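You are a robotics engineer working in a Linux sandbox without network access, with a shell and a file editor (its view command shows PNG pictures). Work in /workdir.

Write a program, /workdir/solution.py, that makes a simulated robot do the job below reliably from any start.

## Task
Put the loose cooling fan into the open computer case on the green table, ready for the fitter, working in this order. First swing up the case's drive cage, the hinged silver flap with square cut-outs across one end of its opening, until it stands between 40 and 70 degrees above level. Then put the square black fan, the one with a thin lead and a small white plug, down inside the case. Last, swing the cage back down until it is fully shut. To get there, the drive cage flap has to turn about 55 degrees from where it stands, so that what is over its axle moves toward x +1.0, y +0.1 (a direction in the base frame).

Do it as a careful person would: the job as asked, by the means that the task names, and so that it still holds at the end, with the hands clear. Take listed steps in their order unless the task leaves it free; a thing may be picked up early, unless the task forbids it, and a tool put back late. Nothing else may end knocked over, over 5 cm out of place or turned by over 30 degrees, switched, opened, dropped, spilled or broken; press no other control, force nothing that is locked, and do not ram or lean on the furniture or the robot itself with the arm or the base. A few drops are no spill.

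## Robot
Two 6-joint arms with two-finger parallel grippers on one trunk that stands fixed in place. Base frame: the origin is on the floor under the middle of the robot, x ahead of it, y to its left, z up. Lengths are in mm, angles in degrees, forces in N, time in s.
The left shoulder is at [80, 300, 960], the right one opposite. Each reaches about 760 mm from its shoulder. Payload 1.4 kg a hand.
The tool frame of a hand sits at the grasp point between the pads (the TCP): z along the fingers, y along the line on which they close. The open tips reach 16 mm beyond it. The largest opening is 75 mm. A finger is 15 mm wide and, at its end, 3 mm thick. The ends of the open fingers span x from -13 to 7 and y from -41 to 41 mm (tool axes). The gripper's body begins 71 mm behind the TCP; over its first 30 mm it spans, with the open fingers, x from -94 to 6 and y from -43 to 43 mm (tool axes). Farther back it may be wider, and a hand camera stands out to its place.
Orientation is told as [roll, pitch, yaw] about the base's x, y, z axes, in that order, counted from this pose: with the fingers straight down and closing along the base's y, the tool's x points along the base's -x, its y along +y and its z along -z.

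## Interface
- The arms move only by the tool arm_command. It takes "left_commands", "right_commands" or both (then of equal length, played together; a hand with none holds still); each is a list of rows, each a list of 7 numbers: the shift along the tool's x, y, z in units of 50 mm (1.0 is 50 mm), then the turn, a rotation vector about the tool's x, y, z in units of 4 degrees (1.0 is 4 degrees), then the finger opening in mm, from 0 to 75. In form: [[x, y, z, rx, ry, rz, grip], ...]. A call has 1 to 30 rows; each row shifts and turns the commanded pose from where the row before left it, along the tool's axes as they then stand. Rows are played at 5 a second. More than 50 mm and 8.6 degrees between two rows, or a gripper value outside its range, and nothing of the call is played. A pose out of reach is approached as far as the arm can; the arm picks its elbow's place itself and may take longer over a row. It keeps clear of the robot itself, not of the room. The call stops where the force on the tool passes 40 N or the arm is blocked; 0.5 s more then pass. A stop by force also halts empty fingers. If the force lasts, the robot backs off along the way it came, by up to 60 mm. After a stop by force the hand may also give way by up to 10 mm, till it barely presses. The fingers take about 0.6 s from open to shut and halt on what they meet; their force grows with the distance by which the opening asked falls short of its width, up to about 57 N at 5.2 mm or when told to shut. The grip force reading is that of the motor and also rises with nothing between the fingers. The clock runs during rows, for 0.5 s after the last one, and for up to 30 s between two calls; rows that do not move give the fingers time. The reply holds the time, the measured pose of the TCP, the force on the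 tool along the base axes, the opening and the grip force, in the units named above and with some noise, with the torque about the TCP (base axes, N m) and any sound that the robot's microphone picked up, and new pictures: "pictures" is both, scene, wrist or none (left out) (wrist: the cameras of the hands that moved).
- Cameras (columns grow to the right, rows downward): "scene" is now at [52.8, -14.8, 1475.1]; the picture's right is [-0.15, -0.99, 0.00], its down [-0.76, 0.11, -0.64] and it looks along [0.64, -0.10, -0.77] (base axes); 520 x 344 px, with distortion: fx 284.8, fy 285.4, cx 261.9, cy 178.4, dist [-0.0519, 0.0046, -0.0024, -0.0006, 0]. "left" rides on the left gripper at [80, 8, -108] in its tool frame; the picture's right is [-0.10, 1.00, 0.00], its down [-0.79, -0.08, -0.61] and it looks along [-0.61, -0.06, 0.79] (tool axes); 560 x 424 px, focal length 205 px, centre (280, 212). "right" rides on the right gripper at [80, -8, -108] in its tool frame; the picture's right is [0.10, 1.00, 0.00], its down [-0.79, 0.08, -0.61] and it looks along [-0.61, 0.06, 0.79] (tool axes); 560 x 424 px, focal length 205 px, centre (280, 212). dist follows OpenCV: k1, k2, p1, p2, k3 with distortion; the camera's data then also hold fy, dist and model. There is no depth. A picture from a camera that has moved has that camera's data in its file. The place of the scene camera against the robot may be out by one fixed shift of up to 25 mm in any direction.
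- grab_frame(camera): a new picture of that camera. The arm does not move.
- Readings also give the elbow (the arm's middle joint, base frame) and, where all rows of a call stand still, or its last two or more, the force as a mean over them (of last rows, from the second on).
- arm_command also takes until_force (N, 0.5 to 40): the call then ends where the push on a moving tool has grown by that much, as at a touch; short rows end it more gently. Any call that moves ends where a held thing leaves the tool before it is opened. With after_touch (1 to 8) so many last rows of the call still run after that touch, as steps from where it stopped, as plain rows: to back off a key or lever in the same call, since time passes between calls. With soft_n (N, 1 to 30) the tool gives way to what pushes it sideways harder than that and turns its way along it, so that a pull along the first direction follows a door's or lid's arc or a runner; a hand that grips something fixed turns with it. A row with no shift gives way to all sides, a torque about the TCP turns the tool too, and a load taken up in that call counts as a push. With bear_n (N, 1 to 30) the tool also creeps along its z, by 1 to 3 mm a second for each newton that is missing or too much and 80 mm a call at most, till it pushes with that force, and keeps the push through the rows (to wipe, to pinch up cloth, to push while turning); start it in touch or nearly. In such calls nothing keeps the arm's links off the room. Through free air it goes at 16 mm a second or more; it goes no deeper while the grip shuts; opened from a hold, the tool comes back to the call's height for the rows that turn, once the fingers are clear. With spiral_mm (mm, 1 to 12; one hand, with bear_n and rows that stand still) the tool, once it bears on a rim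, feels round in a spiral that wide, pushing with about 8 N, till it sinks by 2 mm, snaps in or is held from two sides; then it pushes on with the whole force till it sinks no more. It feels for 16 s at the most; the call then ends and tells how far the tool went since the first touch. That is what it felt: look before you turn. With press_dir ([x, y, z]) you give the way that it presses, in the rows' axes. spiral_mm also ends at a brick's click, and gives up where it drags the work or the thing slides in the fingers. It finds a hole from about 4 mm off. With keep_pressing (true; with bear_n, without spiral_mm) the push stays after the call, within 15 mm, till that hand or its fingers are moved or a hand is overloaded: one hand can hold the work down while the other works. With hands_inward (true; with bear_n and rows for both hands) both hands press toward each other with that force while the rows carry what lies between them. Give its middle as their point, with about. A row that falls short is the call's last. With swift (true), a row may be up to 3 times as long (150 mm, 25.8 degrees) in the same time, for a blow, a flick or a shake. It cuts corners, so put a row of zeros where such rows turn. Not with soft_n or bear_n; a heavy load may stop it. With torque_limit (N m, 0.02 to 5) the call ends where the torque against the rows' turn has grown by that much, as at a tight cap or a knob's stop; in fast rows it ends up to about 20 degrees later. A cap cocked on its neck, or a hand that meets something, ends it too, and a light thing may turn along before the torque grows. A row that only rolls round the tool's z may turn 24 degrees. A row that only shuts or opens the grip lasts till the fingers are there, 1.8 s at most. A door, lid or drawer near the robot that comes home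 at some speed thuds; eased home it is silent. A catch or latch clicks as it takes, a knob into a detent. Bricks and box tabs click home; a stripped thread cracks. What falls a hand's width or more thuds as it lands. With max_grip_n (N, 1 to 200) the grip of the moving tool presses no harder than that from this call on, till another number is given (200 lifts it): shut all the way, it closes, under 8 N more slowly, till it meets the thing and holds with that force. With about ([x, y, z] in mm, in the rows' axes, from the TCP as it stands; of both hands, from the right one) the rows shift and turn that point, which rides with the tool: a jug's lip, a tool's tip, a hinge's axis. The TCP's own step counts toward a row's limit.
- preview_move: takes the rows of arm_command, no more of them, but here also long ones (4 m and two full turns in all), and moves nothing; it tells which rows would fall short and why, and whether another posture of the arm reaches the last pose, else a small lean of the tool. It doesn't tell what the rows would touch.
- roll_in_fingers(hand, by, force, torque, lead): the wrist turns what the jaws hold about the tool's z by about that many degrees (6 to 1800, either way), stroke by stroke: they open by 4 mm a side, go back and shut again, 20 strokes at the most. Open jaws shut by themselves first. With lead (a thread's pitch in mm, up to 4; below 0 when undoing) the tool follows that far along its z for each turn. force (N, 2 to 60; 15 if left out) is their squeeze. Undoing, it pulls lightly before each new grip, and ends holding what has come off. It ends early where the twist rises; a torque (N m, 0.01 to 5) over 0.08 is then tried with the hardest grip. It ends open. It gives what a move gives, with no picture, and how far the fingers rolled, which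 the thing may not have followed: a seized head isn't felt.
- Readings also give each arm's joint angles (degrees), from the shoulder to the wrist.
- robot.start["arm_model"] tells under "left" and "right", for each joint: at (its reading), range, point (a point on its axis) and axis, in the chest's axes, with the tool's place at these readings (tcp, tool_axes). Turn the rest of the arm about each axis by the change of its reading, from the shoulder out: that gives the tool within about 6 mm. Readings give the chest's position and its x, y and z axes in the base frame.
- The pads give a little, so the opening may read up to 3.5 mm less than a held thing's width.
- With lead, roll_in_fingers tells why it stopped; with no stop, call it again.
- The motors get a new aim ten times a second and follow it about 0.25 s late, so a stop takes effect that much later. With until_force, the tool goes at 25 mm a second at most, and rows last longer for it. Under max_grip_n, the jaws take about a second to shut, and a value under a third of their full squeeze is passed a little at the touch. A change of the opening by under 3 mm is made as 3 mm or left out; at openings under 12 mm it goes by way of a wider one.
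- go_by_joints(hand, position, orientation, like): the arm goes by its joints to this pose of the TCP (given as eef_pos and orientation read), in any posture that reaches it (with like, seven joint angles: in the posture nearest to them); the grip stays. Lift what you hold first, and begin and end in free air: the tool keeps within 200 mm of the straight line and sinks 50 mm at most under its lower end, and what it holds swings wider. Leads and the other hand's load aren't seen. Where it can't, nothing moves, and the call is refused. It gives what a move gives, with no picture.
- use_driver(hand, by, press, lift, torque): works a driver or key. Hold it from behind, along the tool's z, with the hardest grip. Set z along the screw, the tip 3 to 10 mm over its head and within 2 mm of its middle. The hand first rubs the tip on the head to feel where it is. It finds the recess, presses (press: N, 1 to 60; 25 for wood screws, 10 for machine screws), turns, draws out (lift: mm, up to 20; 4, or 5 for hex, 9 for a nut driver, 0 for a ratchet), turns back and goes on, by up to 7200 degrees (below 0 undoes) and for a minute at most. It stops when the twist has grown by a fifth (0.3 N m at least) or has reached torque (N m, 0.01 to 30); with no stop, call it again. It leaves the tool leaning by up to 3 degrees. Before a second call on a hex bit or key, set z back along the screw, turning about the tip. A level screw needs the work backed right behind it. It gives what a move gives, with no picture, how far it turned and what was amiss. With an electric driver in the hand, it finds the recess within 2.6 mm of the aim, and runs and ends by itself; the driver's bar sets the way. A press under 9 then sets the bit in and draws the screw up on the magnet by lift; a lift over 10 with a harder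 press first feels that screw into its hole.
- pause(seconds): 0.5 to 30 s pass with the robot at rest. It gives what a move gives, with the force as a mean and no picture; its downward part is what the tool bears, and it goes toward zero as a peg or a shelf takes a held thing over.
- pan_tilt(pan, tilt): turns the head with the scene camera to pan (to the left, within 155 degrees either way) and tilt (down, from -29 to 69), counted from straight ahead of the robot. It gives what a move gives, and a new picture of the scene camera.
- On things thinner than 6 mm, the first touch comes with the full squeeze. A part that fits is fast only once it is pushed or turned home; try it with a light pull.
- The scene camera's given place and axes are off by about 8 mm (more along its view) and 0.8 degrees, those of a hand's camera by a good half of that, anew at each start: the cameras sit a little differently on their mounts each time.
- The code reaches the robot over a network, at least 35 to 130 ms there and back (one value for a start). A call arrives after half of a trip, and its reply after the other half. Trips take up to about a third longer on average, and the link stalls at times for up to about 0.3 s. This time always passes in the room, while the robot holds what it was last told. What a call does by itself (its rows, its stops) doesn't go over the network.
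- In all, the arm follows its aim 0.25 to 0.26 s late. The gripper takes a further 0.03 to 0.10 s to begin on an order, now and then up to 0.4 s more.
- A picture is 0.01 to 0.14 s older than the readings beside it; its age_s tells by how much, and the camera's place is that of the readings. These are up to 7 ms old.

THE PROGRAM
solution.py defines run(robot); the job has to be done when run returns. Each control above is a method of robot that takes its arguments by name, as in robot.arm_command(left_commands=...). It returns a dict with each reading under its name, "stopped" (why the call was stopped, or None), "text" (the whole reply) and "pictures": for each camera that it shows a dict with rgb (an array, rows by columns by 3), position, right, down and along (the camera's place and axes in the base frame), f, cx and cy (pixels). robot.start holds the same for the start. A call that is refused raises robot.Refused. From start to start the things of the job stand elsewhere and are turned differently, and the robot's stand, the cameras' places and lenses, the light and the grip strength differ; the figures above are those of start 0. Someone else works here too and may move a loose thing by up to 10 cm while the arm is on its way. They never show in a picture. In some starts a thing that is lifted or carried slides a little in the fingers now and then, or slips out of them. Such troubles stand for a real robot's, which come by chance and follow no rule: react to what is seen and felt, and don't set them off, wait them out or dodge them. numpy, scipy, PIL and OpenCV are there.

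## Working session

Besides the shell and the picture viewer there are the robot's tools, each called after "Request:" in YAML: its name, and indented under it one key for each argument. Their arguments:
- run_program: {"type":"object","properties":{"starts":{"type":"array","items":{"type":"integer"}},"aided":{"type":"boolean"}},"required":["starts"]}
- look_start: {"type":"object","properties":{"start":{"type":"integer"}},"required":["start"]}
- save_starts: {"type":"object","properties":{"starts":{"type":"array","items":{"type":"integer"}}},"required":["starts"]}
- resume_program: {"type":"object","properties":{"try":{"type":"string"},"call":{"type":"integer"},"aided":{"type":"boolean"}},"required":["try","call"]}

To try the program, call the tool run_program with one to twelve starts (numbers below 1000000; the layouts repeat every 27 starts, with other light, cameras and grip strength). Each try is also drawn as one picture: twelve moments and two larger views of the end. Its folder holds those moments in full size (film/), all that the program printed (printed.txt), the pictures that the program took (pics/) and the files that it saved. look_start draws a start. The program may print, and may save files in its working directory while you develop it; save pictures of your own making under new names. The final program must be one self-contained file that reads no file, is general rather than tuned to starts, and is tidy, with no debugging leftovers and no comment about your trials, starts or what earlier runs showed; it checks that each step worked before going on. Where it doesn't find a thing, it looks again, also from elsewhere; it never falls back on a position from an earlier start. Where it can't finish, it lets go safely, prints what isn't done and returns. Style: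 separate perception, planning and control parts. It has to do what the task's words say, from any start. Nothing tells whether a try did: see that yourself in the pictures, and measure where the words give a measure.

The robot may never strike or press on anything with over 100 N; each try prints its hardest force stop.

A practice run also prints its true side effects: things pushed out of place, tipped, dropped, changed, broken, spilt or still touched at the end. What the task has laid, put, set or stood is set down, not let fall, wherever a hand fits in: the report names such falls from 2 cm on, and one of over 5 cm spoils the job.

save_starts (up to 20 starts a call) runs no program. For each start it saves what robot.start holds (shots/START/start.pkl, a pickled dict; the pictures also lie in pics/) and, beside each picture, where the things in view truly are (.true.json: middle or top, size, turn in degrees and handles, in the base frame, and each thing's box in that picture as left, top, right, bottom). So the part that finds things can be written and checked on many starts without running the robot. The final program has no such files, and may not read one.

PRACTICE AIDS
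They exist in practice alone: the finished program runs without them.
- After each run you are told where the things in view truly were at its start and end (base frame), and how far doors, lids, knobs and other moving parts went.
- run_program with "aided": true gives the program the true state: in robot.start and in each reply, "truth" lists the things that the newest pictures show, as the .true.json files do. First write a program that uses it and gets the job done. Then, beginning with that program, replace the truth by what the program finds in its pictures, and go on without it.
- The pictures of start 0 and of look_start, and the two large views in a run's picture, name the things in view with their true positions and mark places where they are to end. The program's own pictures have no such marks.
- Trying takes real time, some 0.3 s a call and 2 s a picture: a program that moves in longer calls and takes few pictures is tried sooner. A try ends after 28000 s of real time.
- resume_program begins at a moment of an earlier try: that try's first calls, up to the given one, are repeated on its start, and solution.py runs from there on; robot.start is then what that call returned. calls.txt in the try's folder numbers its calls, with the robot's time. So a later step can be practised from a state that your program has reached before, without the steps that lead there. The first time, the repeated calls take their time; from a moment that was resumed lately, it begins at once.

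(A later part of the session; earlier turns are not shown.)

```bash
cd /workdir/dev; cat p0.py p1.py p2.py
```

```text
"""Put the loose fan into the open computer case: lift the drive cage, set the fan down, shut the cage.

Lengths are in mm and angles in degrees. Poses are 4 x 4 matrices, in the base frame unless named otherwise.
"""
import itertools
from dataclasses import dataclass

import cv2
import numpy as np
from scipy import ndimage
from scipy.spatial.transform import Rotation


# ----------------------------------------------------------------------------------------------
# Geometry
# ----------------------------------------------------------------------------------------------

def frame(position=(0, 0, 0), turn=(0, 0, 0)):
    """A pose from a position and a rotation vector."""
    pose = np.eye(4)
    pose[:3, :3] = cv2.Rodrigues(np.radians(np.array(turn, float)))[0]
    pose[:3, 3] = position
    return pose


def frames(positions, turns):
    """Many poses from rows of positions and of rotation vectors."""
    positions, turns = np.broadcast_arrays(np.asarray(positions, float), np.asarray(turns, float))
    poses = np.tile(np.eye(4), (len(positions), 1, 1))
    poses[:, :3, :3] = Rotation.from_rotvec(np.radians(turns)).as_matrix()
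    poses[:, :3, 3] = positions
    return poses


def lattice(*axes):
    """All combinations of the values, one to a row."""
    return np.array(list(itertools.product(*axes)), float)


def turn_x(angle):
    return frame(turn=(angle, 0, 0))


def turn_y(angle):
    return frame(turn=(0, angle, 0))


def turn_z(angle):
    return frame(turn=(0, 0, angle))


def inverse(pose):
    back = np.eye(4)
    back[:3, :3] = pose[:3, :3].T
    back[:3, 3] = -pose[:3, :3].T @ pose[:3, 3]
    return back


def carry(pose, points):
    """Points of the pose's own frame, told in its parent frame."""
    return np.asarray(points, float) @ pose[:3, :3].T + pose[:3, 3]


def shifted(pose, shift):
    return frame(shift) @ pose


def rotation_vector(pose):
    return np.degrees(Rotation.from_matrix(pose[:3, :3]).as_rotvec())


def gap(first, second):
    """Distance and angle between two poses."""
    step = inverse(first) @ second
    return np.linalg.norm(step[:3, 3]), np.linalg.norm(rotation_vector(step))


def blend(first, second, share):
    step = inverse(first) @ second
    return first @ frame(step[:3, 3] * share, rotation_vector(step) * share)


def yaw_of(pose):
    return np.degrees(np.arctan2(pose[1, 0] - pose[0, 1], pose[0, 0] + pose[1, 1]))


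def upright(pose):
    """The pose with its lean taken out."""
    return frame(pose[:3, 3], (0, 0, yaw_of(pose)))


def unit(vectors):
    vectors = np.asarray(vectors, float)
    return vectors / np.maximum(np.linalg.norm(vectors, axis=-1, keepdims=True), 1e-9)


def box_corners(box):
    """The corners of a box given as (x0, x1, y0, y1, z0, z1)."""
    return lattice(box[0:2], box[2:4], box[4:6])


FINGERS_DOWN = turn_y(180)


# ----------------------------------------------------------------------------------------------
# Shapes of the things and of the hand
# ----------------------------------------------------------------------------------------------

def circle(x, y, z, radius, sides):
    angles = np.linspace(0, 2 * np.pi, sides + 1)
    return [(x + radius * np.cos(a), y + radius * np.sin(a), z) for a in angles]


def rectangle(x0, x1, y0, y1, z):
    return [(x0, y0, z), (x1, y0, z), (x1, y1, z), (x0, y1, z), (x0, y0, z)]


TABLE_HEIGHT = 780

# The case's frame lies on the table under its middle, with x toward the flap's hinge.
RIM_HEIGHT = 160
CASE_BOX = (-190, 195, -188, 185, 0, RIM_HEIGHT)
HINGE = frame((151, 0, 157))
CASE_LINES = [
    ([(-172, -163, 158), (-172, 77, 158)], 1),
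    ([(-185.8, 170, 158), (-185.8, -178, 158)], 1),
    ([(20, -166.5, 158), (-166, -166.5, 158)], 1),
    ([(-180, -188, 158.6), (180, -188, 158.6)], 0),
    ([(-180, 185, 158.6), (180, 185, 158.6)], 0),
    ([(-38, 150.3, 157.3), (40, 150.3, 157.3)], 1),
    ([(-160, 78.5, 149.2), (-39.3, 78.5, 149.2), (-39.3, 148, 149.2)], 1),
    ([(41.4, 148, 154.7), (41.4, 108, 154.7)], 1),
    (circle(-71, -20.7, 71, 16.6, 24), 1),
    (circle(-71, -20.7, 71, 8.4, 12), 1),
    (circle(-71, -20.7, 72, 38.4, 32), -1),
]
FLAP_LINES = [
    ([(24.3, 90, 153.4), (24.3, -160, 153.4)], 1),
    (rectangle(110.1, 145.5, 33.5, 69, 154.8), -1),
    (rectangle(106.8, 145.5, -33.9, 4, 154.8), -1),
    (rectangle(67.7, 145.5, -101.3, -65.1, 154.8), -1),
    (rectangle(67.7, 145.5, -160.9, -131, 154.8), -1),
]
RAISED_FLAP_LINES = [
    ([(22.6, 90, 158.7), (22.6, -160, 158.7)], -1),
    ([(22, -35, 147.7), (22, -160, 147.7)], 1),
    ([(26, -21, 128), (120, -21, 128)], 0),
]
CASE_WALLS = [
    (-192, -176, -188, 185, 0, RIM_HEIGHT), (151, 195, -188, 185, 0, RIM_HEIGHT),
    (-186, 195, -188, -180, 0, RIM_HEIGHT), (-186, 195, 150, 185, 0, RIM_HEIGHT),
    (-186, 195, -188, -166, 150, RIM_HEIGHT), (-192, -171, -188, 185, 150, RIM_HEIGHT),
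]
CASE_PARTS = [
    (-176, -39, 78, 150, 0, 150),  # power supply
    (41, 151, 103, 150, 0, 156),  # optical drive bay
    (-113, -29, -62, 21, 0, 75),  # processor cooler
    (-176, -135, -70, 78, 0, 50),  # sockets
    (-3, 22, -90, 48, 0, 35),  # memory
]
BOARD_HEIGHT = 22
FLAP_BOXES = [(22, 151, -163, 95, 147, 158), (22, 151, -32, 90, 124, 158)]

# The fan's frame lies under the middle of its lower face.
FAN_BOX = (-40, 40, -40, 40, 0, 25)
FAN_MIDDLE = np.array([0, 0, 12.5])
FAN_LINES = [(carry(turn_z(angle), [(40, -36, 25), (40, 36, 25)]), 0) for angle in range(0, 360, 90)] + [
    (circle(0, 0, 25, 38, 32), -1),
    (circle(0, 0, 22, 15.3, 16), 0),
]
FAN_BALLS = np.array([(x, y, z, 6) for x in (-35, 0, 35) for y in (-35, 0, 35) for z in (6, 19)], float)
FAN_WALL, ROTOR_TOP = 39, 23
LEAD_HANG = 260  # from the fan's middle to its hanging plug

FINGERTIP = np.array([(6, 0, 16), (-7, 0, 16)], float)


def flap_pose(angle):
    """Where the flap's shape lies in the case's frame when it is lifted by the angle."""
    return HINGE @ turn_y(angle) @ inverse(HINGE)


def on_edge(angle):
    """The fan's pose over a point of the table when it is rolled up about its x from lying (0) to standing (90)."""
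    height = FAN_BOX[3] * np.sin(np.radians(angle)) + FAN_MIDDLE[2] * np.cos(np.radians(angle))
    return frame((0, 0, height), (-angle, 0, 0)) @ frame(-FAN_MIDDLE)


STANDING = on_edge(90)
TURNED_OVER = inverse(STANDING) @ turn_z(180) @ STANDING


def is_standing(fan):
    return abs(fan[2, 2]) < 0.5


def finger_lines(opening):
    """The fingers' outline as a hand's camera sees it, in the tool frame."""
    edges = [[(6, 3, 13), (6, 6.7, -9)], [(6, 7.9, -14), (6, 21.3, -46)],
             [(-8, -0.3, 12), (-42, 1.7, -25)], [(5, 0.8, 15.8), (5, 2.4, 15.8)]]
    return [([(x, side * (opening / 2 + y), z) for x, y, z in edge], 0) for side in (1, -1) for edge in edges]


def hand_hulls(opening):
    """Convex parts of the hand that cover its camera's picture, in the tool frame."""
    finger = [(6, 0, 16), (6, 3, 16), (-8, 0, 16), (6, 25, -60), (6, 0, -60), (-70, 0, -60), (-70, 25, -60)]
    fingers = [[(x, side * (opening / 2 + y), z) for x, y, z in finger] for side in (1, -1)]
    return fingers + [box_corners((-90, 7, -45 - opening / 4, 45 + opening / 4, -140, -56))]


def hand_balls(opening):
    """Balls (x, y, z, radius) that fill the hand with its camera, in the tool frame."""
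    finger = [(3, 1.5, 13, 3), (-4, 1.5, 13, 3), (1, 3, 0, 5), (-13, 3, -2, 5), (-1, 5, -18, 7), (-28, 5, -20, 7),
              (-4, 10, -40, 11), (-30, 10, -42, 11), (-56, 10, -43, 11),
              (-6, 12, -60, 13), (-42, 12, -60, 13), (-84, 12, -59, 14)]
    fingers = [(x, side * (opening / 2 + y), z, radius) for side in (1, -1) for x, y, z, radius in finger]
    rails = [(x, y, -76, 14) for x in (-7, -46, -85) for y in (-34, 0, 34)]
    body = [(-44, 0, z, 34) for z in (-105, -135, -166)]
    camera = [(15, 0, -122, 14), (45, 0, -122, 14), (84, 0, -120, 25)]
    return np.array(fingers + rails + body + camera)


# ----------------------------------------------------------------------------------------------
# Perception
# ----------------------------------------------------------------------------------------------

class Wire:
    """Points on a thing's edges, each with the edge's direction and the side that is brighter."""

    def __init__(self, points, tangents, signs):
        self.points, self.tangents, self.signs = points, tangents, signs

    @classmethod
    def from_lines(cls, lines, spacing):
        """Each line is (corners, sign); sign 1: brighter to the left of its run, -1: right, 0: either."""
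        points, tangents, signs = [], [], []
        for corners, sign in lines:
            corners = np.array(corners, float)
            for start, end in zip(corners, corners[1:]):
                count = max(1, round(np.linalg.norm(end - start) / spacing))
                points += [start + (end - start) * (i + 0.5) / count for i in range(count)]
                tangents += [unit(end - start)] * count
                signs += [sign] * count
        return cls(np.array(points), np.array(tangents), np.array(signs, float))

    def moved(self, pose):
        return Wire(carry(pose, self.points), self.tangents @ pose[:3, :3].T, self.signs)

    def part(self, chosen):
        return Wire(self.points[chosen], self.tangents[chosen], self.signs[chosen])

    def __add__(self, other):
        return Wire(np.vstack([self.points, other.points]), np.vstack([self.tangents, other.tangents]),
                    np.concatenate([self.signs, other.signs]))


class View:
    """One picture with its camera and the pixels that nothing known covers."""

    def __init__(self, picture, pose=None):
        self.rgb = np.ascontiguousarray(picture["rgb"])
        self.pose = self.stated_pose(picture) if pose is None else pose
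        self.focal = np.array([picture["f"], picture.get("fy", picture["f"])])
        self.centre = np.array([picture["cx"], picture["cy"]]) - 0.5
        self.lens = np.array(picture.get("dist", np.zeros(5)), float)
        grey = self.rgb.astype(np.float32).mean(axis=2)
        self.tone = cv2.GaussianBlur(np.log(grey + 0.25 * grey.mean()), (0, 0), 0.7)
        self.free = np.zeros(grey.shape, np.uint8)
        self.free[3:-3, 3:-3] = 1

    @staticmethod
    def stated_pose(picture):
        pose = frame(picture["position"])
        axes = np.array([picture["right"], picture["down"], picture["along"]]).T
        pose[:3, :3] = Rotation.from_matrix(axes).as_matrix()
        return pose

    def pixels(self, local):
        """Where points given in the camera's frame show."""
        depth = np.maximum(local[..., 2], 1.0)
        a, b = local[..., 0] / depth, local[..., 1] / depth
        k1, k2, p1, p2, k3 = self.lens
        r2 = np.minimum(a * a + b * b, 2.5)
        radial = 1 + r2 * (k1 + r2 * (k2 + r2 * k3))
        column = a * radial + 2 * p1 * a * b + p2 * (r2 + 2 * a * a)
        row = b * radial + 2 * p2 * a * b + p1 * (r2 + 2 * b * b)
        return np.clip(np.stack([column, row], -1) * self.focal + self.centre, -9000, 9000)

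    def project(self, points):
        return self.pixels(carry(inverse(self.pose), points))

    def cover(self, points, margin=3):
        """Marks the convex outline of these points as covered."""
        hull = cv2.convexHull(np.round(self.project(points)).astype(np.int32))
        cv2.fillConvexPoly(self.free, hull, 0)
        cv2.polylines(self.free, [hull], True, 0, 2 * margin + 1)

    @staticmethod
    def sample(image, pixels, method=cv2.INTER_LINEAR):
        grid = pixels.reshape(len(pixels), -1, 2).astype(np.float32)
        return cv2.remap(image, grid, None, method).reshape(pixels.shape[:-1] + image.shape[2:])

    def shows(self, pixels):
        return self.sample(self.free, pixels, cv2.INTER_NEAREST) > 0

    def outline(self, wire, poses):
        """Pixels of the wire's points at one or many poses, and normals toward the left of each run."""
        local = inverse(self.pose) @ poses
        axes = np.swapaxes(local[..., :3, :3], -1, -2)
        points = wire.points @ axes + local[..., None, :3, 3]
        pixels = self.pixels(points)
        along = unit(self.pixels(points + wire.tangents @ axes) - pixels)
        return pixels, np.stack([along[..., 1], -along[..., 0]], -1)


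@dataclass
class Fit:
    pose: np.ndarray
    hits: float
    shown: int

    @property
    def share(self):
        return self.hits / max(self.shown, 1)

    @property
    def merit(self):
        return self.hits - 0.4 * self.shown


def contrast_scores(view, wire, poses, blur):
    """For each pose, how well the picture steps in brightness across the wire's edges."""
    tone = cv2.GaussianBlur(view.tone, (0, 0), blur)
    scores = []
    for batch in np.array_split(poses, len(poses) // 1000 + 1):
        pixels, normals = view.outline(wire, batch)
        left, right = pixels + 1.2 * blur * normals, pixels - 1.2 * blur * normals
        step = np.tanh((view.sample(tone, left) - view.sample(tone, right)) / 0.4)
        step = np.where(wire.signs == 0, 0.5 * np.abs(step), wire.signs * step)
        scores.append((step * (view.shows(left) & view.shows(right))).sum(axis=1))
    return np.concatenate(scores)


def find_edges(view, wire, pose, reach):
    """Seeks the picture's edge across each wire point: normals, offsets, strengths and what shows."""
    pixels, normals = view.outline(wire, pose)
    offsets = np.arange(-reach - 1, reach + 1.1, 0.5)
    line = pixels[:, None] + offsets[:, None] * normals[:, None]
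    along = normals[:, None, ::-1] * (1, -1)
    profile = sum(view.sample(view.tone, line + side * along) for side in (-1, 0, 1)) / 3
    slope = profile[:, 2:] - profile[:, :-2]
    slope = np.where(wire.signs[:, None] == 0, np.abs(slope), wire.signs[:, None] * slope)
    before, middle, after = slope[:, :-2], slope[:, 1:-1], slope[:, 2:]
    offsets = offsets[2:-2]
    peak = (middle >= before) & (middle > after) & (middle > 0.02) & view.shows(line[:, 2:-2])
    merit = peak * np.tanh(middle / 0.2) * np.exp(-(offsets / reach) ** 2)
    best = np.arange(len(pixels)), merit.argmax(axis=1)
    bend = np.minimum(before[best] - 2 * middle[best] + after[best], -1e-6)
    found = offsets[best[1]] + np.clip(0.25 * (before[best] - after[best]) / bend, -0.25, 0.25)
    shown = view.shows(pixels)
    return normals, found, shown * peak[best] * np.tanh(middle[best] / 0.08), shown


def refine(view, wire, pose, prior, reaches=(8, 6, 4, 3, 2, 2)):
    """Draws the wire onto the picture's edges, held loosely to the prior."""
    for reach in reaches:
        normals, found, strength, _ = find_edges(view, wire, pose, reach)
        state = prior.state_of(pose)
        pixels = view.project(carry(pose, wire.points))
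        nudged = [view.project(carry(prior.pose_at(state + step), wire.points)) for step in np.eye(6) * 0.01]
        rates = np.stack([((moved - pixels) * normals).sum(axis=1) for moved in nudged], axis=1) / 0.01
        change = np.zeros(6)
        for _ in range(4):
            weight = 0.5 * strength / (1 + ((found - rates @ change) / (0.4 * reach)) ** 2) ** 2
            weighted = rates.T * weight / (0.4 * reach) ** 2
            change = np.linalg.solve(weighted @ rates + np.eye(6), weighted @ found - state)
        pose = prior.pose_at(state + change)
    return judge(view, wire, pose)


def judge(view, wire, pose):
    _, found, strength, shown = find_edges(view, wire, pose, 2)
    return Fit(pose, float((strength * np.exp(-(found / 1.2) ** 2)).sum()), int(shown.sum()))


class Prior:
    """Where a thing is expected, and by how much it may be shifted and turned about a pivot frame."""

    def __init__(self, pose, pivot, shift, turn):
        self.pivot, self.rest = pivot, inverse(pivot) @ pose
        self.spread = np.concatenate([np.broadcast_to(shift, 3), np.broadcast_to(turn, 3)]).astype(float)

    def pose_at(self, state):
        step = state * self.spread
        return self.pivot @ frame(step[:3], step[3:]) @ self.rest

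    def poses_at(self, states):
        steps = states * self.spread
        return self.pivot @ frames(steps[:, :3], steps[:, 3:]) @ self.rest

    def state_of(self, pose):
        step = inverse(self.pivot) @ pose @ inverse(self.rest)
        return np.concatenate([step[:3, 3], rotation_vector(step)]) / self.spread


def distinct(outlines, scores, apart, count):
    """The best-scoring outlines that lie at least so many pixels from each better one."""
    left, chosen = np.argsort(-scores), []
    while len(left) and len(chosen) < count:
        chosen.append(left[0])
        left = left[np.abs(outlines[left] - outlines[left[0]]).mean(axis=1) > apart]
    return chosen


def search(view, wire, prior, blurs=(6, 4, 2.5), count=4000, kept=16):
    """The best fit within the prior: many poses are scored, the good ones varied, the best refined."""
    chance = np.random.default_rng(0)
    sparse = wire.part(slice(None, None, max(1, len(wire.points) // 150)))
    pixels, normals = view.outline(sparse, prior.pose_at(np.zeros(6)))
    marks = view.shows(pixels)
    if marks.sum() < 10:
        return Fit(prior.pose_at(np.zeros(6)), 0, 0)
    states, spread = np.zeros((1, 6)), 1.0
    for blur in blurs:
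        varied = np.repeat(states, count // len(states), axis=0)
        states = np.vstack([states, varied + spread * chance.normal(size=varied.shape)])
        poses = prior.poses_at(states)
        scores = contrast_scores(view, sparse, poses, blur) - 0.15 * (states ** 2).sum(axis=1)
        offsets = (view.outline(sparse.part(marks), poses)[0] * normals[marks]).sum(axis=2)
        states = states[distinct(offsets, scores, 0.5 * blur, 3 * kept)]
        spread *= 0.4
    fits = [refine(view, wire, prior.pose_at(state), prior) for state in states[:kept]]
    best = max(fits, key=lambda fit: fit.merit)
    return refine(view, wire, best.pose, prior, (3, 2, 2))
```

```bash
cd /workdir/dev; cat p3.py p4.py p5.py
```

```text
GOOD_FIT = 0.6


def flap_wire(angle, spacing):
    """The edges that show of the flap when it is lifted by the angle, in the case's frame."""
    return Wire.from_lines(FLAP_LINES if angle < 20 else RAISED_FLAP_LINES, spacing).moved(flap_pose(angle))


def case_wire(angle, spacing):
    """The case's edges, and the flap's if its angle is known."""
    wire = Wire.from_lines(CASE_LINES, spacing)
    return wire if angle is None else wire + flap_wire(angle, spacing)


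def spot_case(view, angle):
    """Seeks the case all over the table."""
    grid = lattice(range(330, 950, 14), range(-600, 601, 14), [TABLE_HEIGHT], [0], [0], range(-36, 37, 6))
    poses = frames(grid[:, :3], grid[:, 3:])
    scores = contrast_scores(view, case_wire(angle, 30), poses, 2.5)
    fits = []
    for _ in range(3):
        pose = poses[scores.argmax()]
        prior = Prior(pose, pose @ frame((0, 0, RIM_HEIGHT)), (12, 12, 15), (1, 1, 3))
        fits.append(search(view, case_wire(angle, 8), prior, blurs=(2.5, 1.5), count=2000, kept=6))
        scores[np.linalg.norm(poses[:, :3, 3] - pose[:3, 3], axis=1) < 30] = -np.inf
    return max(fits, key=lambda fit: fit.merit)


def fit_case(view, case, angle, shift):
    """Fits the case in a hand camera's view; the camera may be off by about this shift and a few degrees."""
    return search(view, case_wire(angle, 6), Prior(case, frame(view.pose[:3, 3]), shift, 3), count=6000, kept=20)


def measure_flap(view, case):
    """The flap's angle and the share of its edges that the view bears out."""
    fits = {angle: judge(view, flap_wire(angle, 5), case) for angle in np.arange(-1, 96, 0.5)}
    angle = max(fits, key=lambda angle: fits[angle].merit)
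    return max(angle, 0), fits[angle].share


class TableMap:
    """The green table and what is on it at about this height, cell by cell, as if seen from above."""
    CELL = 4

    def __init__(self, view, height):
        rows, columns = np.arange(200, 950, self.CELL), np.arange(-750, 750, self.CELL)
        self.grid = np.stack(np.meshgrid(rows, columns, indexing="ij"), -1)
        points = np.dstack([self.grid, np.full(self.grid.shape[:2], height + 5)])
        pixels = view.project(points)
        self.shown = view.shows(pixels) & (carry(inverse(view.pose), points)[..., 2] > 20)
        red, green, blue = np.moveaxis(view.sample(cv2.blur(view.rgb, (3, 3)).astype(np.float32), pixels), -1, 0)
        greenish = self.shown & (green > 1.15 * red + 3) & (np.abs(blue - green) < 0.25 * green)
        light = np.percentile(green[greenish], 70) if greenish.sum() > 200 else 0
        self.table = greenish & (green > 0.5 * light)
        self.dark = self.shown & ~self.table & (np.maximum(red, blue) < 0.65 * light)

    def dark_spots(self):
        """Places where something dark of the fan's size lies, the likeliest first."""
        radius = self.CELL * np.hypot(*np.mgrid[-20:21, -20:21])
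        disc, ring = radius < 38, (radius > 62) & (radius < 80)

        def share(mask, area):
            return cv2.filter2D(mask.astype(np.float32), -1, (area / area.sum()).astype(np.float32))

        scores = share(self.dark, disc) / np.maximum(share(self.shown, disc), 0.75)
        scores *= share(self.table, ring) / np.maximum(share(self.shown, ring), 0.5)
        spots = []
        while len(spots) < 3 and scores.max() > 0.35:
            best = self.grid[np.unravel_index(scores.argmax(), scores.shape)]
            if DEBUG: print('   spot', best, scores.max().round(2))
            spots.append(frame((*best, TABLE_HEIGHT)))
            scores[np.linalg.norm(self.grid - best, axis=-1) < 70] = 0
        return spots

    def room_around(self, fan):
        """A function that tells for places (x, y) how far the table is bare around them, the fan not counted."""
        bare = self.table | (np.linalg.norm(self.grid - fan[:2, 3], axis=-1) < 75)
        room = self.CELL * ndimage.distance_transform_edt(ndimage.binary_closing(bare, iterations=3))
        return lambda places: ndimage.map_coordinates(room, (places - self.grid[0, 0]).T / self.CELL, order=1)


def fit_fan(view, near, shift, turn):
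    """Fits the fan's edges near a pose, which may be off by about this shift and these turns."""
    return search(view, Wire.from_lines(FAN_LINES, 3), Prior(near, near, shift, turn))


def confirm_fan(view, spot):
    """The fan's pose, lying or standing, if the view shows it close by, at the spot or elsewhere; else None."""
    postures = [(np.eye(4), (-30, 0, 30), (2.5, 2.5, 15)), (STANDING, (-60, -35, 0, 35, 60), (4, 15, 3))]
    for posture, yaws, turn in postures:
        for near in TableMap(view, TABLE_HEIGHT + carry(posture, FAN_MIDDLE)[2]).dark_spots() + [spot]:
            x, y, z = view.pose[:3, 3] - near[:3, 3]
            if np.linalg.norm((x, y, z)) < 340:
                guesses = [near @ turn_z(np.degrees(np.arctan2(-x, y)) + yaw) @ posture for yaw in yaws]
                fit = max((fit_fan(view, guess, 12, turn) for guess in guesses), key=lambda fit: fit.merit)
                if DEBUG: print('  fan fit', len(_views), round(fit.share, 2), fit.shown, ps(fit.pose))
                if fit.share > GOOD_FIT and fit.shown > 100:
                    return fit.pose
    return None


def floor_picture(view, case):
    """The log colours of the case's floor, 2 mm to a cell as if seen from above; NaN where it doesn't show."""
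    points = lattice(range(-160, 140, 2), range(-170, 70, 2), [35]).reshape(150, 120, 3)
    pixels = view.project(carry(case, points))
    colours = cv2.GaussianBlur(view.sample(view.rgb.astype(np.float32), pixels), (0, 0), 1.2)
    return np.where(view.shows(pixels)[..., None], np.log(colours + 0.25 * colours.mean()), np.nan)


def fan_has_come(before, after):
    """Whether a solid patch of nearly the fan's size differs between two pictures of the case's floor."""
    change = after - before
    changed = np.linalg.norm(change - np.nanmedian(change, axis=(0, 1)), axis=2) > 0.3
    if DEBUG: print('change', ndimage.uniform_filter(changed.astype(float), 30, mode="constant").max().round(2))
    return ndimage.uniform_filter(changed.astype(float), 30, mode="constant").max() > 0.6


def fit_fingers(view, opening):
    """Fits the fingers' outline in a view whose pose is given in the tool frame."""
    wire = Wire.from_lines(finger_lines(opening), 2)
    return search(view, wire, Prior(np.eye(4), view.pose, (4, 4, 6), 0.4), blurs=(4, 2.5, 1.5), kept=8)


# ----------------------------------------------------------------------------------------------
# Planning
# ----------------------------------------------------------------------------------------------

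def tool_poses(positions, headings, tilts, roll):
    """Tool poses whose fingers lean from straight down by the tilt toward the heading."""
    leaning = frames((0, 0, 0), np.outer(tilts, (0, -1, 0))) @ FINGERS_DOWN @ turn_z(roll)
    return frames(positions, np.outer(headings, (0, 0, 1))) @ leaning


def tool_pose(position, heading, tilt, roll):
    return tool_poses(position, [heading], [tilt], roll)[0]


class Kinematics:
    """An arm as heading, three link pitches in its plane, and the tool's side lean and roll.

    The trim is the turn from the tool's pose by the joints' readings to its pose as found by sight.
    """

    def __init__(self, start, side):
        model = start["arm_model"][side]
        chest = frame(start["chest position"])
        chest[:3, :3] = np.array(start["chest axes"]).T
        points, axes = carry(chest, model["point"]), np.array(model["axis"]) @ chest[:3, :3].T
        tool = chest @ frame(model["tcp"])
        tool[:3, :3] = chest[:3, :3] @ np.array(model["tool_axes"]).T
        wrist = points[5] + axes[5] * ((points[6] - points[5]) @ axes[5])
        self.trim = np.eye(4)
        self.wrist_in_tool = carry(inverse(tool), wrist)
        self.root = np.array([*points[0][:2], points[1][2]])
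        self.lengths = np.linalg.norm(np.diff([self.root, *points[[1, 3, 4]], wrist], axis=0), axis=1)
        used = [0, 1, 3, 4, 5, 6]
        limits = np.array(model["range"])[used] - np.array(model["at"])[used, None]
        limits[0] = np.sort(limits[0] * np.sign(axes[0][2]))
        self.limits = limits + self.joints(tool[None])[0][:, None]
        self.limits[2, 0] = 15

    def joints(self, poses):
        """Joint angles for tool poses; a pose beyond the stretched arm gives an elbow angle below zero."""
        poses = poses @ inverse(self.trim)
        wrist = poses[:, :3, :3] @ self.wrist_in_tool + poses[:, :3, 3] - self.root
        heading = np.arctan2(wrist[:, 1], wrist[:, 0])
        ahead = np.stack([np.cos(heading), np.sin(heading), 0 * heading], axis=1)
        left = np.cross((0, 0, 1), ahead)
        fingers = poses[:, :3, 2]
        pitch = np.pi - np.arctan2((fingers * ahead).sum(axis=1), -fingers[:, 2])
        lean = np.arcsin(np.clip((fingers * left).sum(axis=1), -1, 1))
        below = ahead * np.cos(pitch)[:, None] - np.outer(np.sin(pitch), (0, 0, 1))
        roll = np.arctan2(-(below * poses[:, :3, 1]).sum(axis=1), (below * poses[:, :3, 0]).sum(axis=1))
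        offset, upper, fore, hand = self.lengths
        out = np.hypot(wrist[:, 0], wrist[:, 1]) - offset - hand * np.sin(pitch)
        up = wrist[:, 2] - hand * np.cos(pitch)
        cosine = (out ** 2 + up ** 2 - upper ** 2 - fore ** 2) / (2 * upper * fore)
        bend = np.arccos(np.clip(cosine, -1, 1))
        shoulder = np.arctan2(out, up) - np.arctan2(fore * np.sin(bend), upper + fore * np.cos(bend))
        elbow = bend - np.sqrt(2 * np.maximum(cosine - 1, 0))
        return np.degrees(np.stack([heading, shoulder, elbow, pitch - shoulder - bend, lean, roll], axis=1))

    def links(self, joints):
        """Elbow, end of the forearm and wrist for rows of joint angles."""
        angles = np.radians(joints)
        pitches = np.hstack([np.full((len(joints), 1), np.pi / 2), np.cumsum(angles[:, 1:4], axis=1)])
        out = np.cumsum(self.lengths * np.sin(pitches), axis=1)
        up = np.cumsum(self.lengths * np.cos(pitches), axis=1)
        points = np.stack([out * np.cos(angles[:, :1]), out * np.sin(angles[:, :1]), up], axis=-1)
        return self.root + points[:, 1:]

    def pose(self, joints):
        wrist = self.links(joints[None])[0, -1]
        turned = turn_z(joints[0]) @ turn_y(joints[1:4].sum()) @ turn_x(-joints[4]) @ turn_z(joints[5])
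        return frame(wrist) @ turned @ frame(-self.wrist_in_tool) @ self.trim

    def slack(self, joints):
        """Degrees left to the nearest joint limit."""
        return np.minimum(joints - self.limits[:, 0], self.limits[:, 1] - joints).min(axis=1)

    def sweep(self, start, goal, arch=0):
        """Tool poses from one pose to another with the joints moving evenly and the shoulder arching up."""
        first, last = self.joints(np.array([start, goal]))
        shares = np.linspace(0, 1, int((np.abs(last - first).max() + 2 * arch) / 6) + 2)[1:-1]
        lift = np.array([0, arch, 0, 0, 0, 0])
        return [self.pose(first + (last - first) * s - lift * np.sin(np.pi * s)) for s in shares] + [goal]

    def balls(self, poses, held):
        """Balls that fill forearm and wrist, and those given in the tool frame, at each tool pose."""
        elbow, bend, wrist = np.moveaxis(self.links(self.joints(poses)), 1, 0)
        left = unit(np.cross((0, 0, 1), wrist - self.root))
        ahead = np.cross(unit(wrist - bend), left)
        arm = [elbow + share * (bend - elbow) for share in (0.4, 0.6, 0.8, 1)] + [wrist + 70 * ahead]
        hand = held[:, :3] @ np.swapaxes(poses[:, :3, :3], 1, 2) + poses[:, None, :3, 3]
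        return np.concatenate([hand, np.stack(arm, axis=1)], axis=1), np.append(held[:, 3], [42] * len(arm))


def clearances(balls, solids):
    """For each solid, a pose and a box, and each set of balls, the least distance between them."""
    centres, radii = balls
    points = centres.reshape(-1, 3).T.astype(np.float32)
    least = []
    for pose, box in solids:
        low, high = np.array(box[0::2]), np.array(box[1::2])
        back = inverse(pose @ frame((low + high) / 2)).astype(np.float32)
        beyond = np.abs(back[:3, :3] @ points + back[:3, 3:]) - np.float32((high - low) / 2)[:, None]
        distance = np.sqrt((np.maximum(beyond, 0) ** 2).sum(axis=0)) + np.minimum(beyond.max(axis=0), 0)
        least.append((distance.reshape(centres.shape[:2]) - radii).min(axis=1))
    return np.array(least)




UNFIT = 1000
OPEN_ANGLE = 55
CARRY_HEIGHT = RIM_HEIGHT + LEAD_HANG


def case_solids(case, angle=None):
    """The case with its parts and, if an angle is given, its flap lifted by that much."""
    flap = [] if angle is None else [(case @ flap_pose(angle), box) for box in FLAP_BOXES]
    return [(case, box) for box in CASE_WALLS + CASE_PARTS] + flap


def table_solid(pose):
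    """The table under a thing that stands on it."""
    return upright(pose), (-900, 900, -900, 900, -60, 0)


def strain(arm, poses, held, solids, room=25):
    """A cost for poses near a joint limit or a solid; UNFIT or more where they can't be taken."""
    slack = arm.slack(arm.joints(poses))
    costs = np.maximum(10 - slack, 0) ** 2 / 10 + np.where(slack < 1, 3 * UNFIT, 0)
    free = slack > -10
    distances = clearances(arm.balls(poses[free], held), solids)
    costs[free] += (20 * np.maximum(1 - distances / room, 0) ** 2).sum(axis=0) + UNFIT * (distances.min(axis=0) < 4)
    return costs


def optimise(cost_of, low, high, count=6000):
    """The values within the bounds that cost least, and their cost; cost_of takes rows of values."""
    chance = np.random.default_rng(0)
    low, high = np.array(low, float), np.array(high, float)
    values = chance.uniform(low, high, (count, len(low)))
    for spread in (0.1, 0.06, 0.03, 0.015):
        best = values[np.argsort(cost_of(values))[:20]]
        varied = chance.normal(np.repeat(best, count // 80, axis=0), spread * (high - low))
        values = np.vstack([best, np.clip(varied, low, high)])
    costs = cost_of(values)
    return values[costs.argmin()], costs.min()


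def way_across(arm, start, goal, held, solids):
    """A way through free air, arched as much as the solids call for."""
    ways = {arch: arm.sweep(start, goal, arch) for arch in (0, 6, 12, 20, 30)}
    return ways[min(ways, key=lambda arch: strain(arm, np.array(ways[arch]), held, solids, 50).mean() + arch / 10)]


def plan_peek(arm, spot, solids):
    """A tool pose from which the hand's camera sees a spot on the table well, and its cost."""
    bearing = np.degrees(np.arctan2(*(spot[:3, 3] - arm.root)[1::-1]))
    liked, leeway = np.array([30, 0, 120, 0, 15]), np.array([15, 25, 25, 15, 20])

    def poses_at(values):
        turned = tool_poses(spot[:3, 3], bearing + values[:, 3], values[:, 4], 0)
        return turned @ frames(-values[:, :3], (0, 0, 0))

    def cost_of(values):
        habit = (((values - liked) / leeway) ** 2).sum(axis=1)
        return habit + strain(arm, poses_at(values), hand_balls(75), solids, room=60)

    values, cost = optimise(cost_of, (0, -60, 100, -40, 0), (70, 60, 220, 40, 70), count=2000)
    return poses_at(values[None])[0], cost


@dataclass
class Stroke:
    """A way to work the flap: the tool's touch point stays at a contact point (x, z) of the flap's section.

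    Its style is the place along the edge, within span, the tool's heading, and its tilt when shut and when open.
    """
    opening: float
    touch: tuple
    contact: tuple
    span: tuple

    def poses(self, case, styles, angle):
        along, heading, low, high = np.atleast_2d(styles).T
        points = np.column_stack(np.broadcast_arrays(self.contact[0], along, self.contact[1]))
        tilt = low + (high - low) * np.clip(angle / OPEN_ANGLE, 0, 1)
        return case @ tool_poses(carry(flap_pose(angle), points), heading, tilt, 90) @ frame(-np.array(self.touch))

    def angle_at(self, case, tool):
        """The flap's angle at which its contact point would lie by the tool's touch point."""
        x, _, z = carry(inverse(case @ HINGE) @ tool, self.touch)
        return np.degrees(np.arctan2(z, -x) - np.arctan2(self.contact[1] - HINGE[2, 3], HINGE[0, 3] - self.contact[0]))

    def plan(self, arm, case, angles):
        """The style that suits the arm best at these angles."""
        balls, solids = hand_balls(self.opening), case_solids(case)

        def cost_of(styles):
            habit = (((styles - (np.mean(self.span), 0, 60, 68)) / (np.ptp(self.span) / 2, 10, 6, 8)) ** 2).sum(axis=1)
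            return habit + sum(strain(arm, self.poses(case, styles, angle), balls, solids) for angle in angles)

        return optimise(cost_of, (self.span[0], -30, 48, 50), (self.span[1], 30, 72, 90), count=2000)[0]


# The lower of the open fingers goes in between the tray's walls; shut fingers lie over the edge.
LIFTING = Stroke(opening=64, touch=(0, -32, 16), contact=(42, 153), span=(24, 38))
LOWERING = Stroke(opening=0, touch=(0, -7, -9), contact=(22, 158), span=(-90, 55))


# The fan is wider than the hand opens. A shallow pinch on its wall stands it on edge; then its faces can be clasped.
PINCH_OPENING, CLASP_OPENING = 20, 45
HOVER = 20


def pinch(flip, lean):
    """The tool's pose in the fan's frame for pinching the top of the wall at -y, leaning along that wall."""
    pose = FINGERS_DOWN @ turn_z(flip) @ turn_y(-lean)
    tips = carry(pose, FINGERTIP)
    lowest = tips[tips[:, 2].argmin()]
    middle = tips.mean(axis=0) + min(1, lean / 20) * (lowest - tips.mean(axis=0))
    return shifted(pose, (-middle[0], -FAN_WALL, ROTOR_TOP - lowest[2]))


def clasp(along, lean):
    """The tool's pose in the standing fan's frame for holding it by its faces at a place along its upper edge."""
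    return inverse(STANDING) @ tool_pose((along, 0, 71), 0, lean, 0)


def loaded_balls(grasp):
    """The balls of the hand and of the fan that it holds."""
    fan = np.column_stack([carry(inverse(grasp), FAN_BALLS[:, :3]), FAN_BALLS[:, 3]])
    return np.vstack([hand_balls(CLASP_OPENING), fan])


def plan_placement(arm, case, angle, grasp, count=12000):
    """The tool's pose that stands the fan on the board beside the cooler, as upright as can be, and its cost."""
    held, solids = loaded_balls(grasp), case_solids(case, angle)

    def fans_at(values):
        fans = frames((0, 0, 0), values[:, 2:5] * (0, 0, 1)) @ frames((0, 0, 0), values[:, 2:5] * (1, 1, 0)) @ STANDING
        depth = -((box_corners(FAN_BOX) - FAN_MIDDLE) @ fans[:, 2, :3].T).min(axis=0)
        fans[:, :3, 3] = np.column_stack([values[:, :2], BOARD_HEIGHT + depth]) - fans[:, :3, :3] @ FAN_MIDDLE
        return case @ fans

    def cost_of(values):
        askew = ((values[:, 2:4] / (1.5, 4)) ** 2).sum(axis=1)
        return strain(arm, fans_at(values) @ grasp, held, solids) + askew

    values, cost = optimise(cost_of, (-130, -150, -8, -25, -30), (-45, -90, 8, 25, 110), count)
    return fans_at(values[None])[0] @ grasp, cost


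def plan_clasp(arm, case, angle):
    """The clasp with which the fan is best stood into the case; None if none will do."""
    costs = {(along, lean): plan_placement(arm, case, angle, clasp(along, lean), 4000)[1] + abs(along) / 3
             for along in (-25, 0, 25) for lean in range(20, 51, 6)}
    best = min(costs, key=costs.get)
    if DEBUG: print('clasp', best, round(costs[best]))
    return clasp(*best) if costs[best] < UNFIT else None


def rolling(fan, goals, roll):
    """Step by step, the lying fan's poses as it hovers to each goal (x, y, yaw) and rolls up by the angle."""
    start = np.array([*fan[:2, 3], yaw_of(fan)])
    moves = goals - start
    moves[:, 2] = (moves[:, 2] + 180) % 360 - 180
    steps = [(start + share * moves, on_edge(share * roll)) for share in np.linspace(0, 1, 6)]
    return np.array([table_poses(places, fan[2, 3] + HOVER) @ rolled for places, rolled in steps])


def table_poses(places, height):
    """Level poses at this height for rows of x, y and yaw."""
    return frames(places * (1, 1, 0) + (0, 0, height), places * (0, 0, 1))


def plan_standing(arm, fan, grasp, solids, room):
    """The wall to pinch, the pinch, and the fan's poses as it is stood up for the grasp; None if there is no way.

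    Where the fan lies too badly for that, the plan only moves it to a place from which it can be stood up.
    """
    bearing = np.degrees(np.arctan2(*(fan[:3, 3] - arm.root)[1::-1]))
    offsets = lattice(range(-120, 21, 20), range(-100, 41, 20), range(-30, 31, 15))
    goals, held = offsets + (*fan[:2, 3], bearing), hand_balls(CLASP_OPENING)
    afterward = [STANDING @ grasp, STANDING @ grasp @ frame((0, 0, -50)), turn_z(180) @ pinch(180, 35)]
    habit = ((offsets / (50, 50, 15)) ** 2).sum(axis=1) + np.maximum(80 - room(goals[:, :2]), 0) ** 2 / 10
    habit += sum(strain(arm, table_poses(goals, fan[2, 3]) @ pose, held, solids) for pose in afterward)
    least, plan = UNFIT, None
    for wall, flip, lean in itertools.product(range(0, 360, 90), (0, 180), range(5, 56, 10)):
        turned, tool = fan @ turn_z(wall), pinch(flip, lean)
        taking = strain(arm, np.array([shifted(turned @ tool, (0, 0, z)) for z in (0, 40)]), held, solids).sum()
        for roll, extra in ((90, 0), (0, 60)):
            if taking + extra < least:
                steps = rolling(turned, goals + (0, 0, flip), roll)
                costs = habit + taking + extra + (lean / 10) ** 2
                costs += sum(strain(arm, poses @ tool, held, solids, room=35) for poses in steps)
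                if costs.min() < least:
                    least, plan = costs.min(), (wall, tool, steps[:, costs.argmin()])
                    if DEBUG: note = wall, flip, lean, roll, offsets[costs.argmin()]
    if DEBUG: print('standing', round(least), *(note if plan else ()))
    return plan


def plan_side_look(arm, fan, grasp, solids):
    """The tool's pose beside the grasp from which the camera sees a face of the standing fan, and that face."""
    faces = np.array([fan, fan @ TURNED_OVER])
    poses = np.array([shifted(fan @ grasp @ frame((0, 0, -45)), 85 * face[:3, 2]) for face in faces])
    best = np.argmin(strain(arm, poses, hand_balls(75), solids) + (0, 200))
    return poses[best], faces[best]


def way_up(arm, start, grasp, solids, rise, wish):
    """A clear way on which the fan rises from the tool's start pose, and its cost.

    On each level the fan may step aside and the hand may tip outward; wish gives a cost for the fan's places.
    """
    steps, tips = np.arange(-90, 91, 15), np.arange(0, 76, 5)
    shape = len(steps), len(steps), len(tips)
    grid = lattice(steps, steps, tips)
    middle = carry(start @ inverse(grasp), FAN_MIDDLE)
    outward = unit(np.cross(middle - arm.root, (0, 0, 1)))
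    level_poses = frames(middle + grid * (1, 1, 0), np.outer(grid[:, 2], outward)) @ shifted(start, -middle)
    levels = np.linspace(0, rise, round(rise / 20) + 1)
    totals = [np.where(grid.any(axis=1), np.inf, 0).reshape(shape)]
    sidestep = -0.3 * np.abs(np.mgrid[-1:2, -1:2, -1:2]).sum(axis=0)
    for level in levels[1:]:
        total = ndimage.grey_erosion(totals[-1], structure=sidestep, mode="constant", cval=np.inf).ravel()
        open_cells = total < total.min() + UNFIT
        poses = frame((0, 0, level)) @ level_poses[open_cells]
        total[open_cells] += strain(arm, poses, loaded_balls(grasp), solids, room=30)
        total[~open_cells] = np.inf
        total += wish(middle + grid * (1, 1, 0) + (0, 0, level))
        totals.append(total.reshape(shape))
    cells = [np.array(np.unravel_index(totals[-1].argmin(), shape))]
    for total in totals[-2::-1]:
        near = np.clip(cells[-1] + lattice(*[(0, -1, 1)] * 3).astype(int), 0, np.array(shape) - 1)
        cells.append(near[np.argmin(total[tuple(near.T)] + 0.3 * np.abs(near - cells[-1]).sum(axis=1))])
    poses = level_poses[np.ravel_multi_index(np.transpose(cells[::-1]), shape)]
    return [shifted(pose, (0, 0, level)) for pose, level in zip(poses, levels)], totals[-1].min()


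def fan_middle(case, tool, grasp):
    """The middle of the held fan in the case's frame."""
    return carry(inverse(case) @ tool @ inverse(grasp), FAN_MIDDLE)


def in_case(case, tool, margin=30):
    """Whether the tool is within the case or close to it."""
    place = carry(inverse(case), tool[:3, 3])
    return np.all(place + margin > CASE_BOX[0::2]) and np.all(place - margin < CASE_BOX[1::2])


def way_off_table(arm, case, angle, tool, grasp):
    """The tool's way up beside the case, away from the table's edge and from the flap, and its cost."""

    def wish(places):
        x, _, z = carry(inverse(case), places).T
        return (z > 100) * (x + 70) ** 2 / 800

    solids = case_solids(case, angle) + [table_solid(tool @ inverse(grasp))]
    return way_up(arm, tool, grasp, solids, CARRY_HEIGHT - fan_middle(case, tool, grasp)[2], wish)


def way_in(arm, case, angle, grasp, height):
    """The tool's way from where the fan is at this height over the table down to the board, and its cost.

    The fan keeps well within the rim till the plug has sunk below it, then moves beside the cooler.
    """
    placement, _ = plan_placement(arm, case, angle, grasp)

    def wish(places):
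        x, y, z = carry(inverse(case), places).T
        lane = np.interp(z, (RIM_HEIGHT + 100, RIM_HEIGHT + 160), (-95, -65))
        return (z > RIM_HEIGHT + 50) * (np.maximum(np.abs(x + 55) - 20, 0) ** 2 + (y - lane) ** 2) / 200

    rise = height - fan_middle(case, placement, grasp)[2]
    way, cost = way_up(arm, placement, grasp, case_solids(case, angle), rise, wish)
    return way[::-1], cost


def halved(way):
    """The way with a pose added halfway between any two."""
    return [blend(first, second, share) for first, second in zip(way, way[1:]) for share in (0.5, 1)]
```

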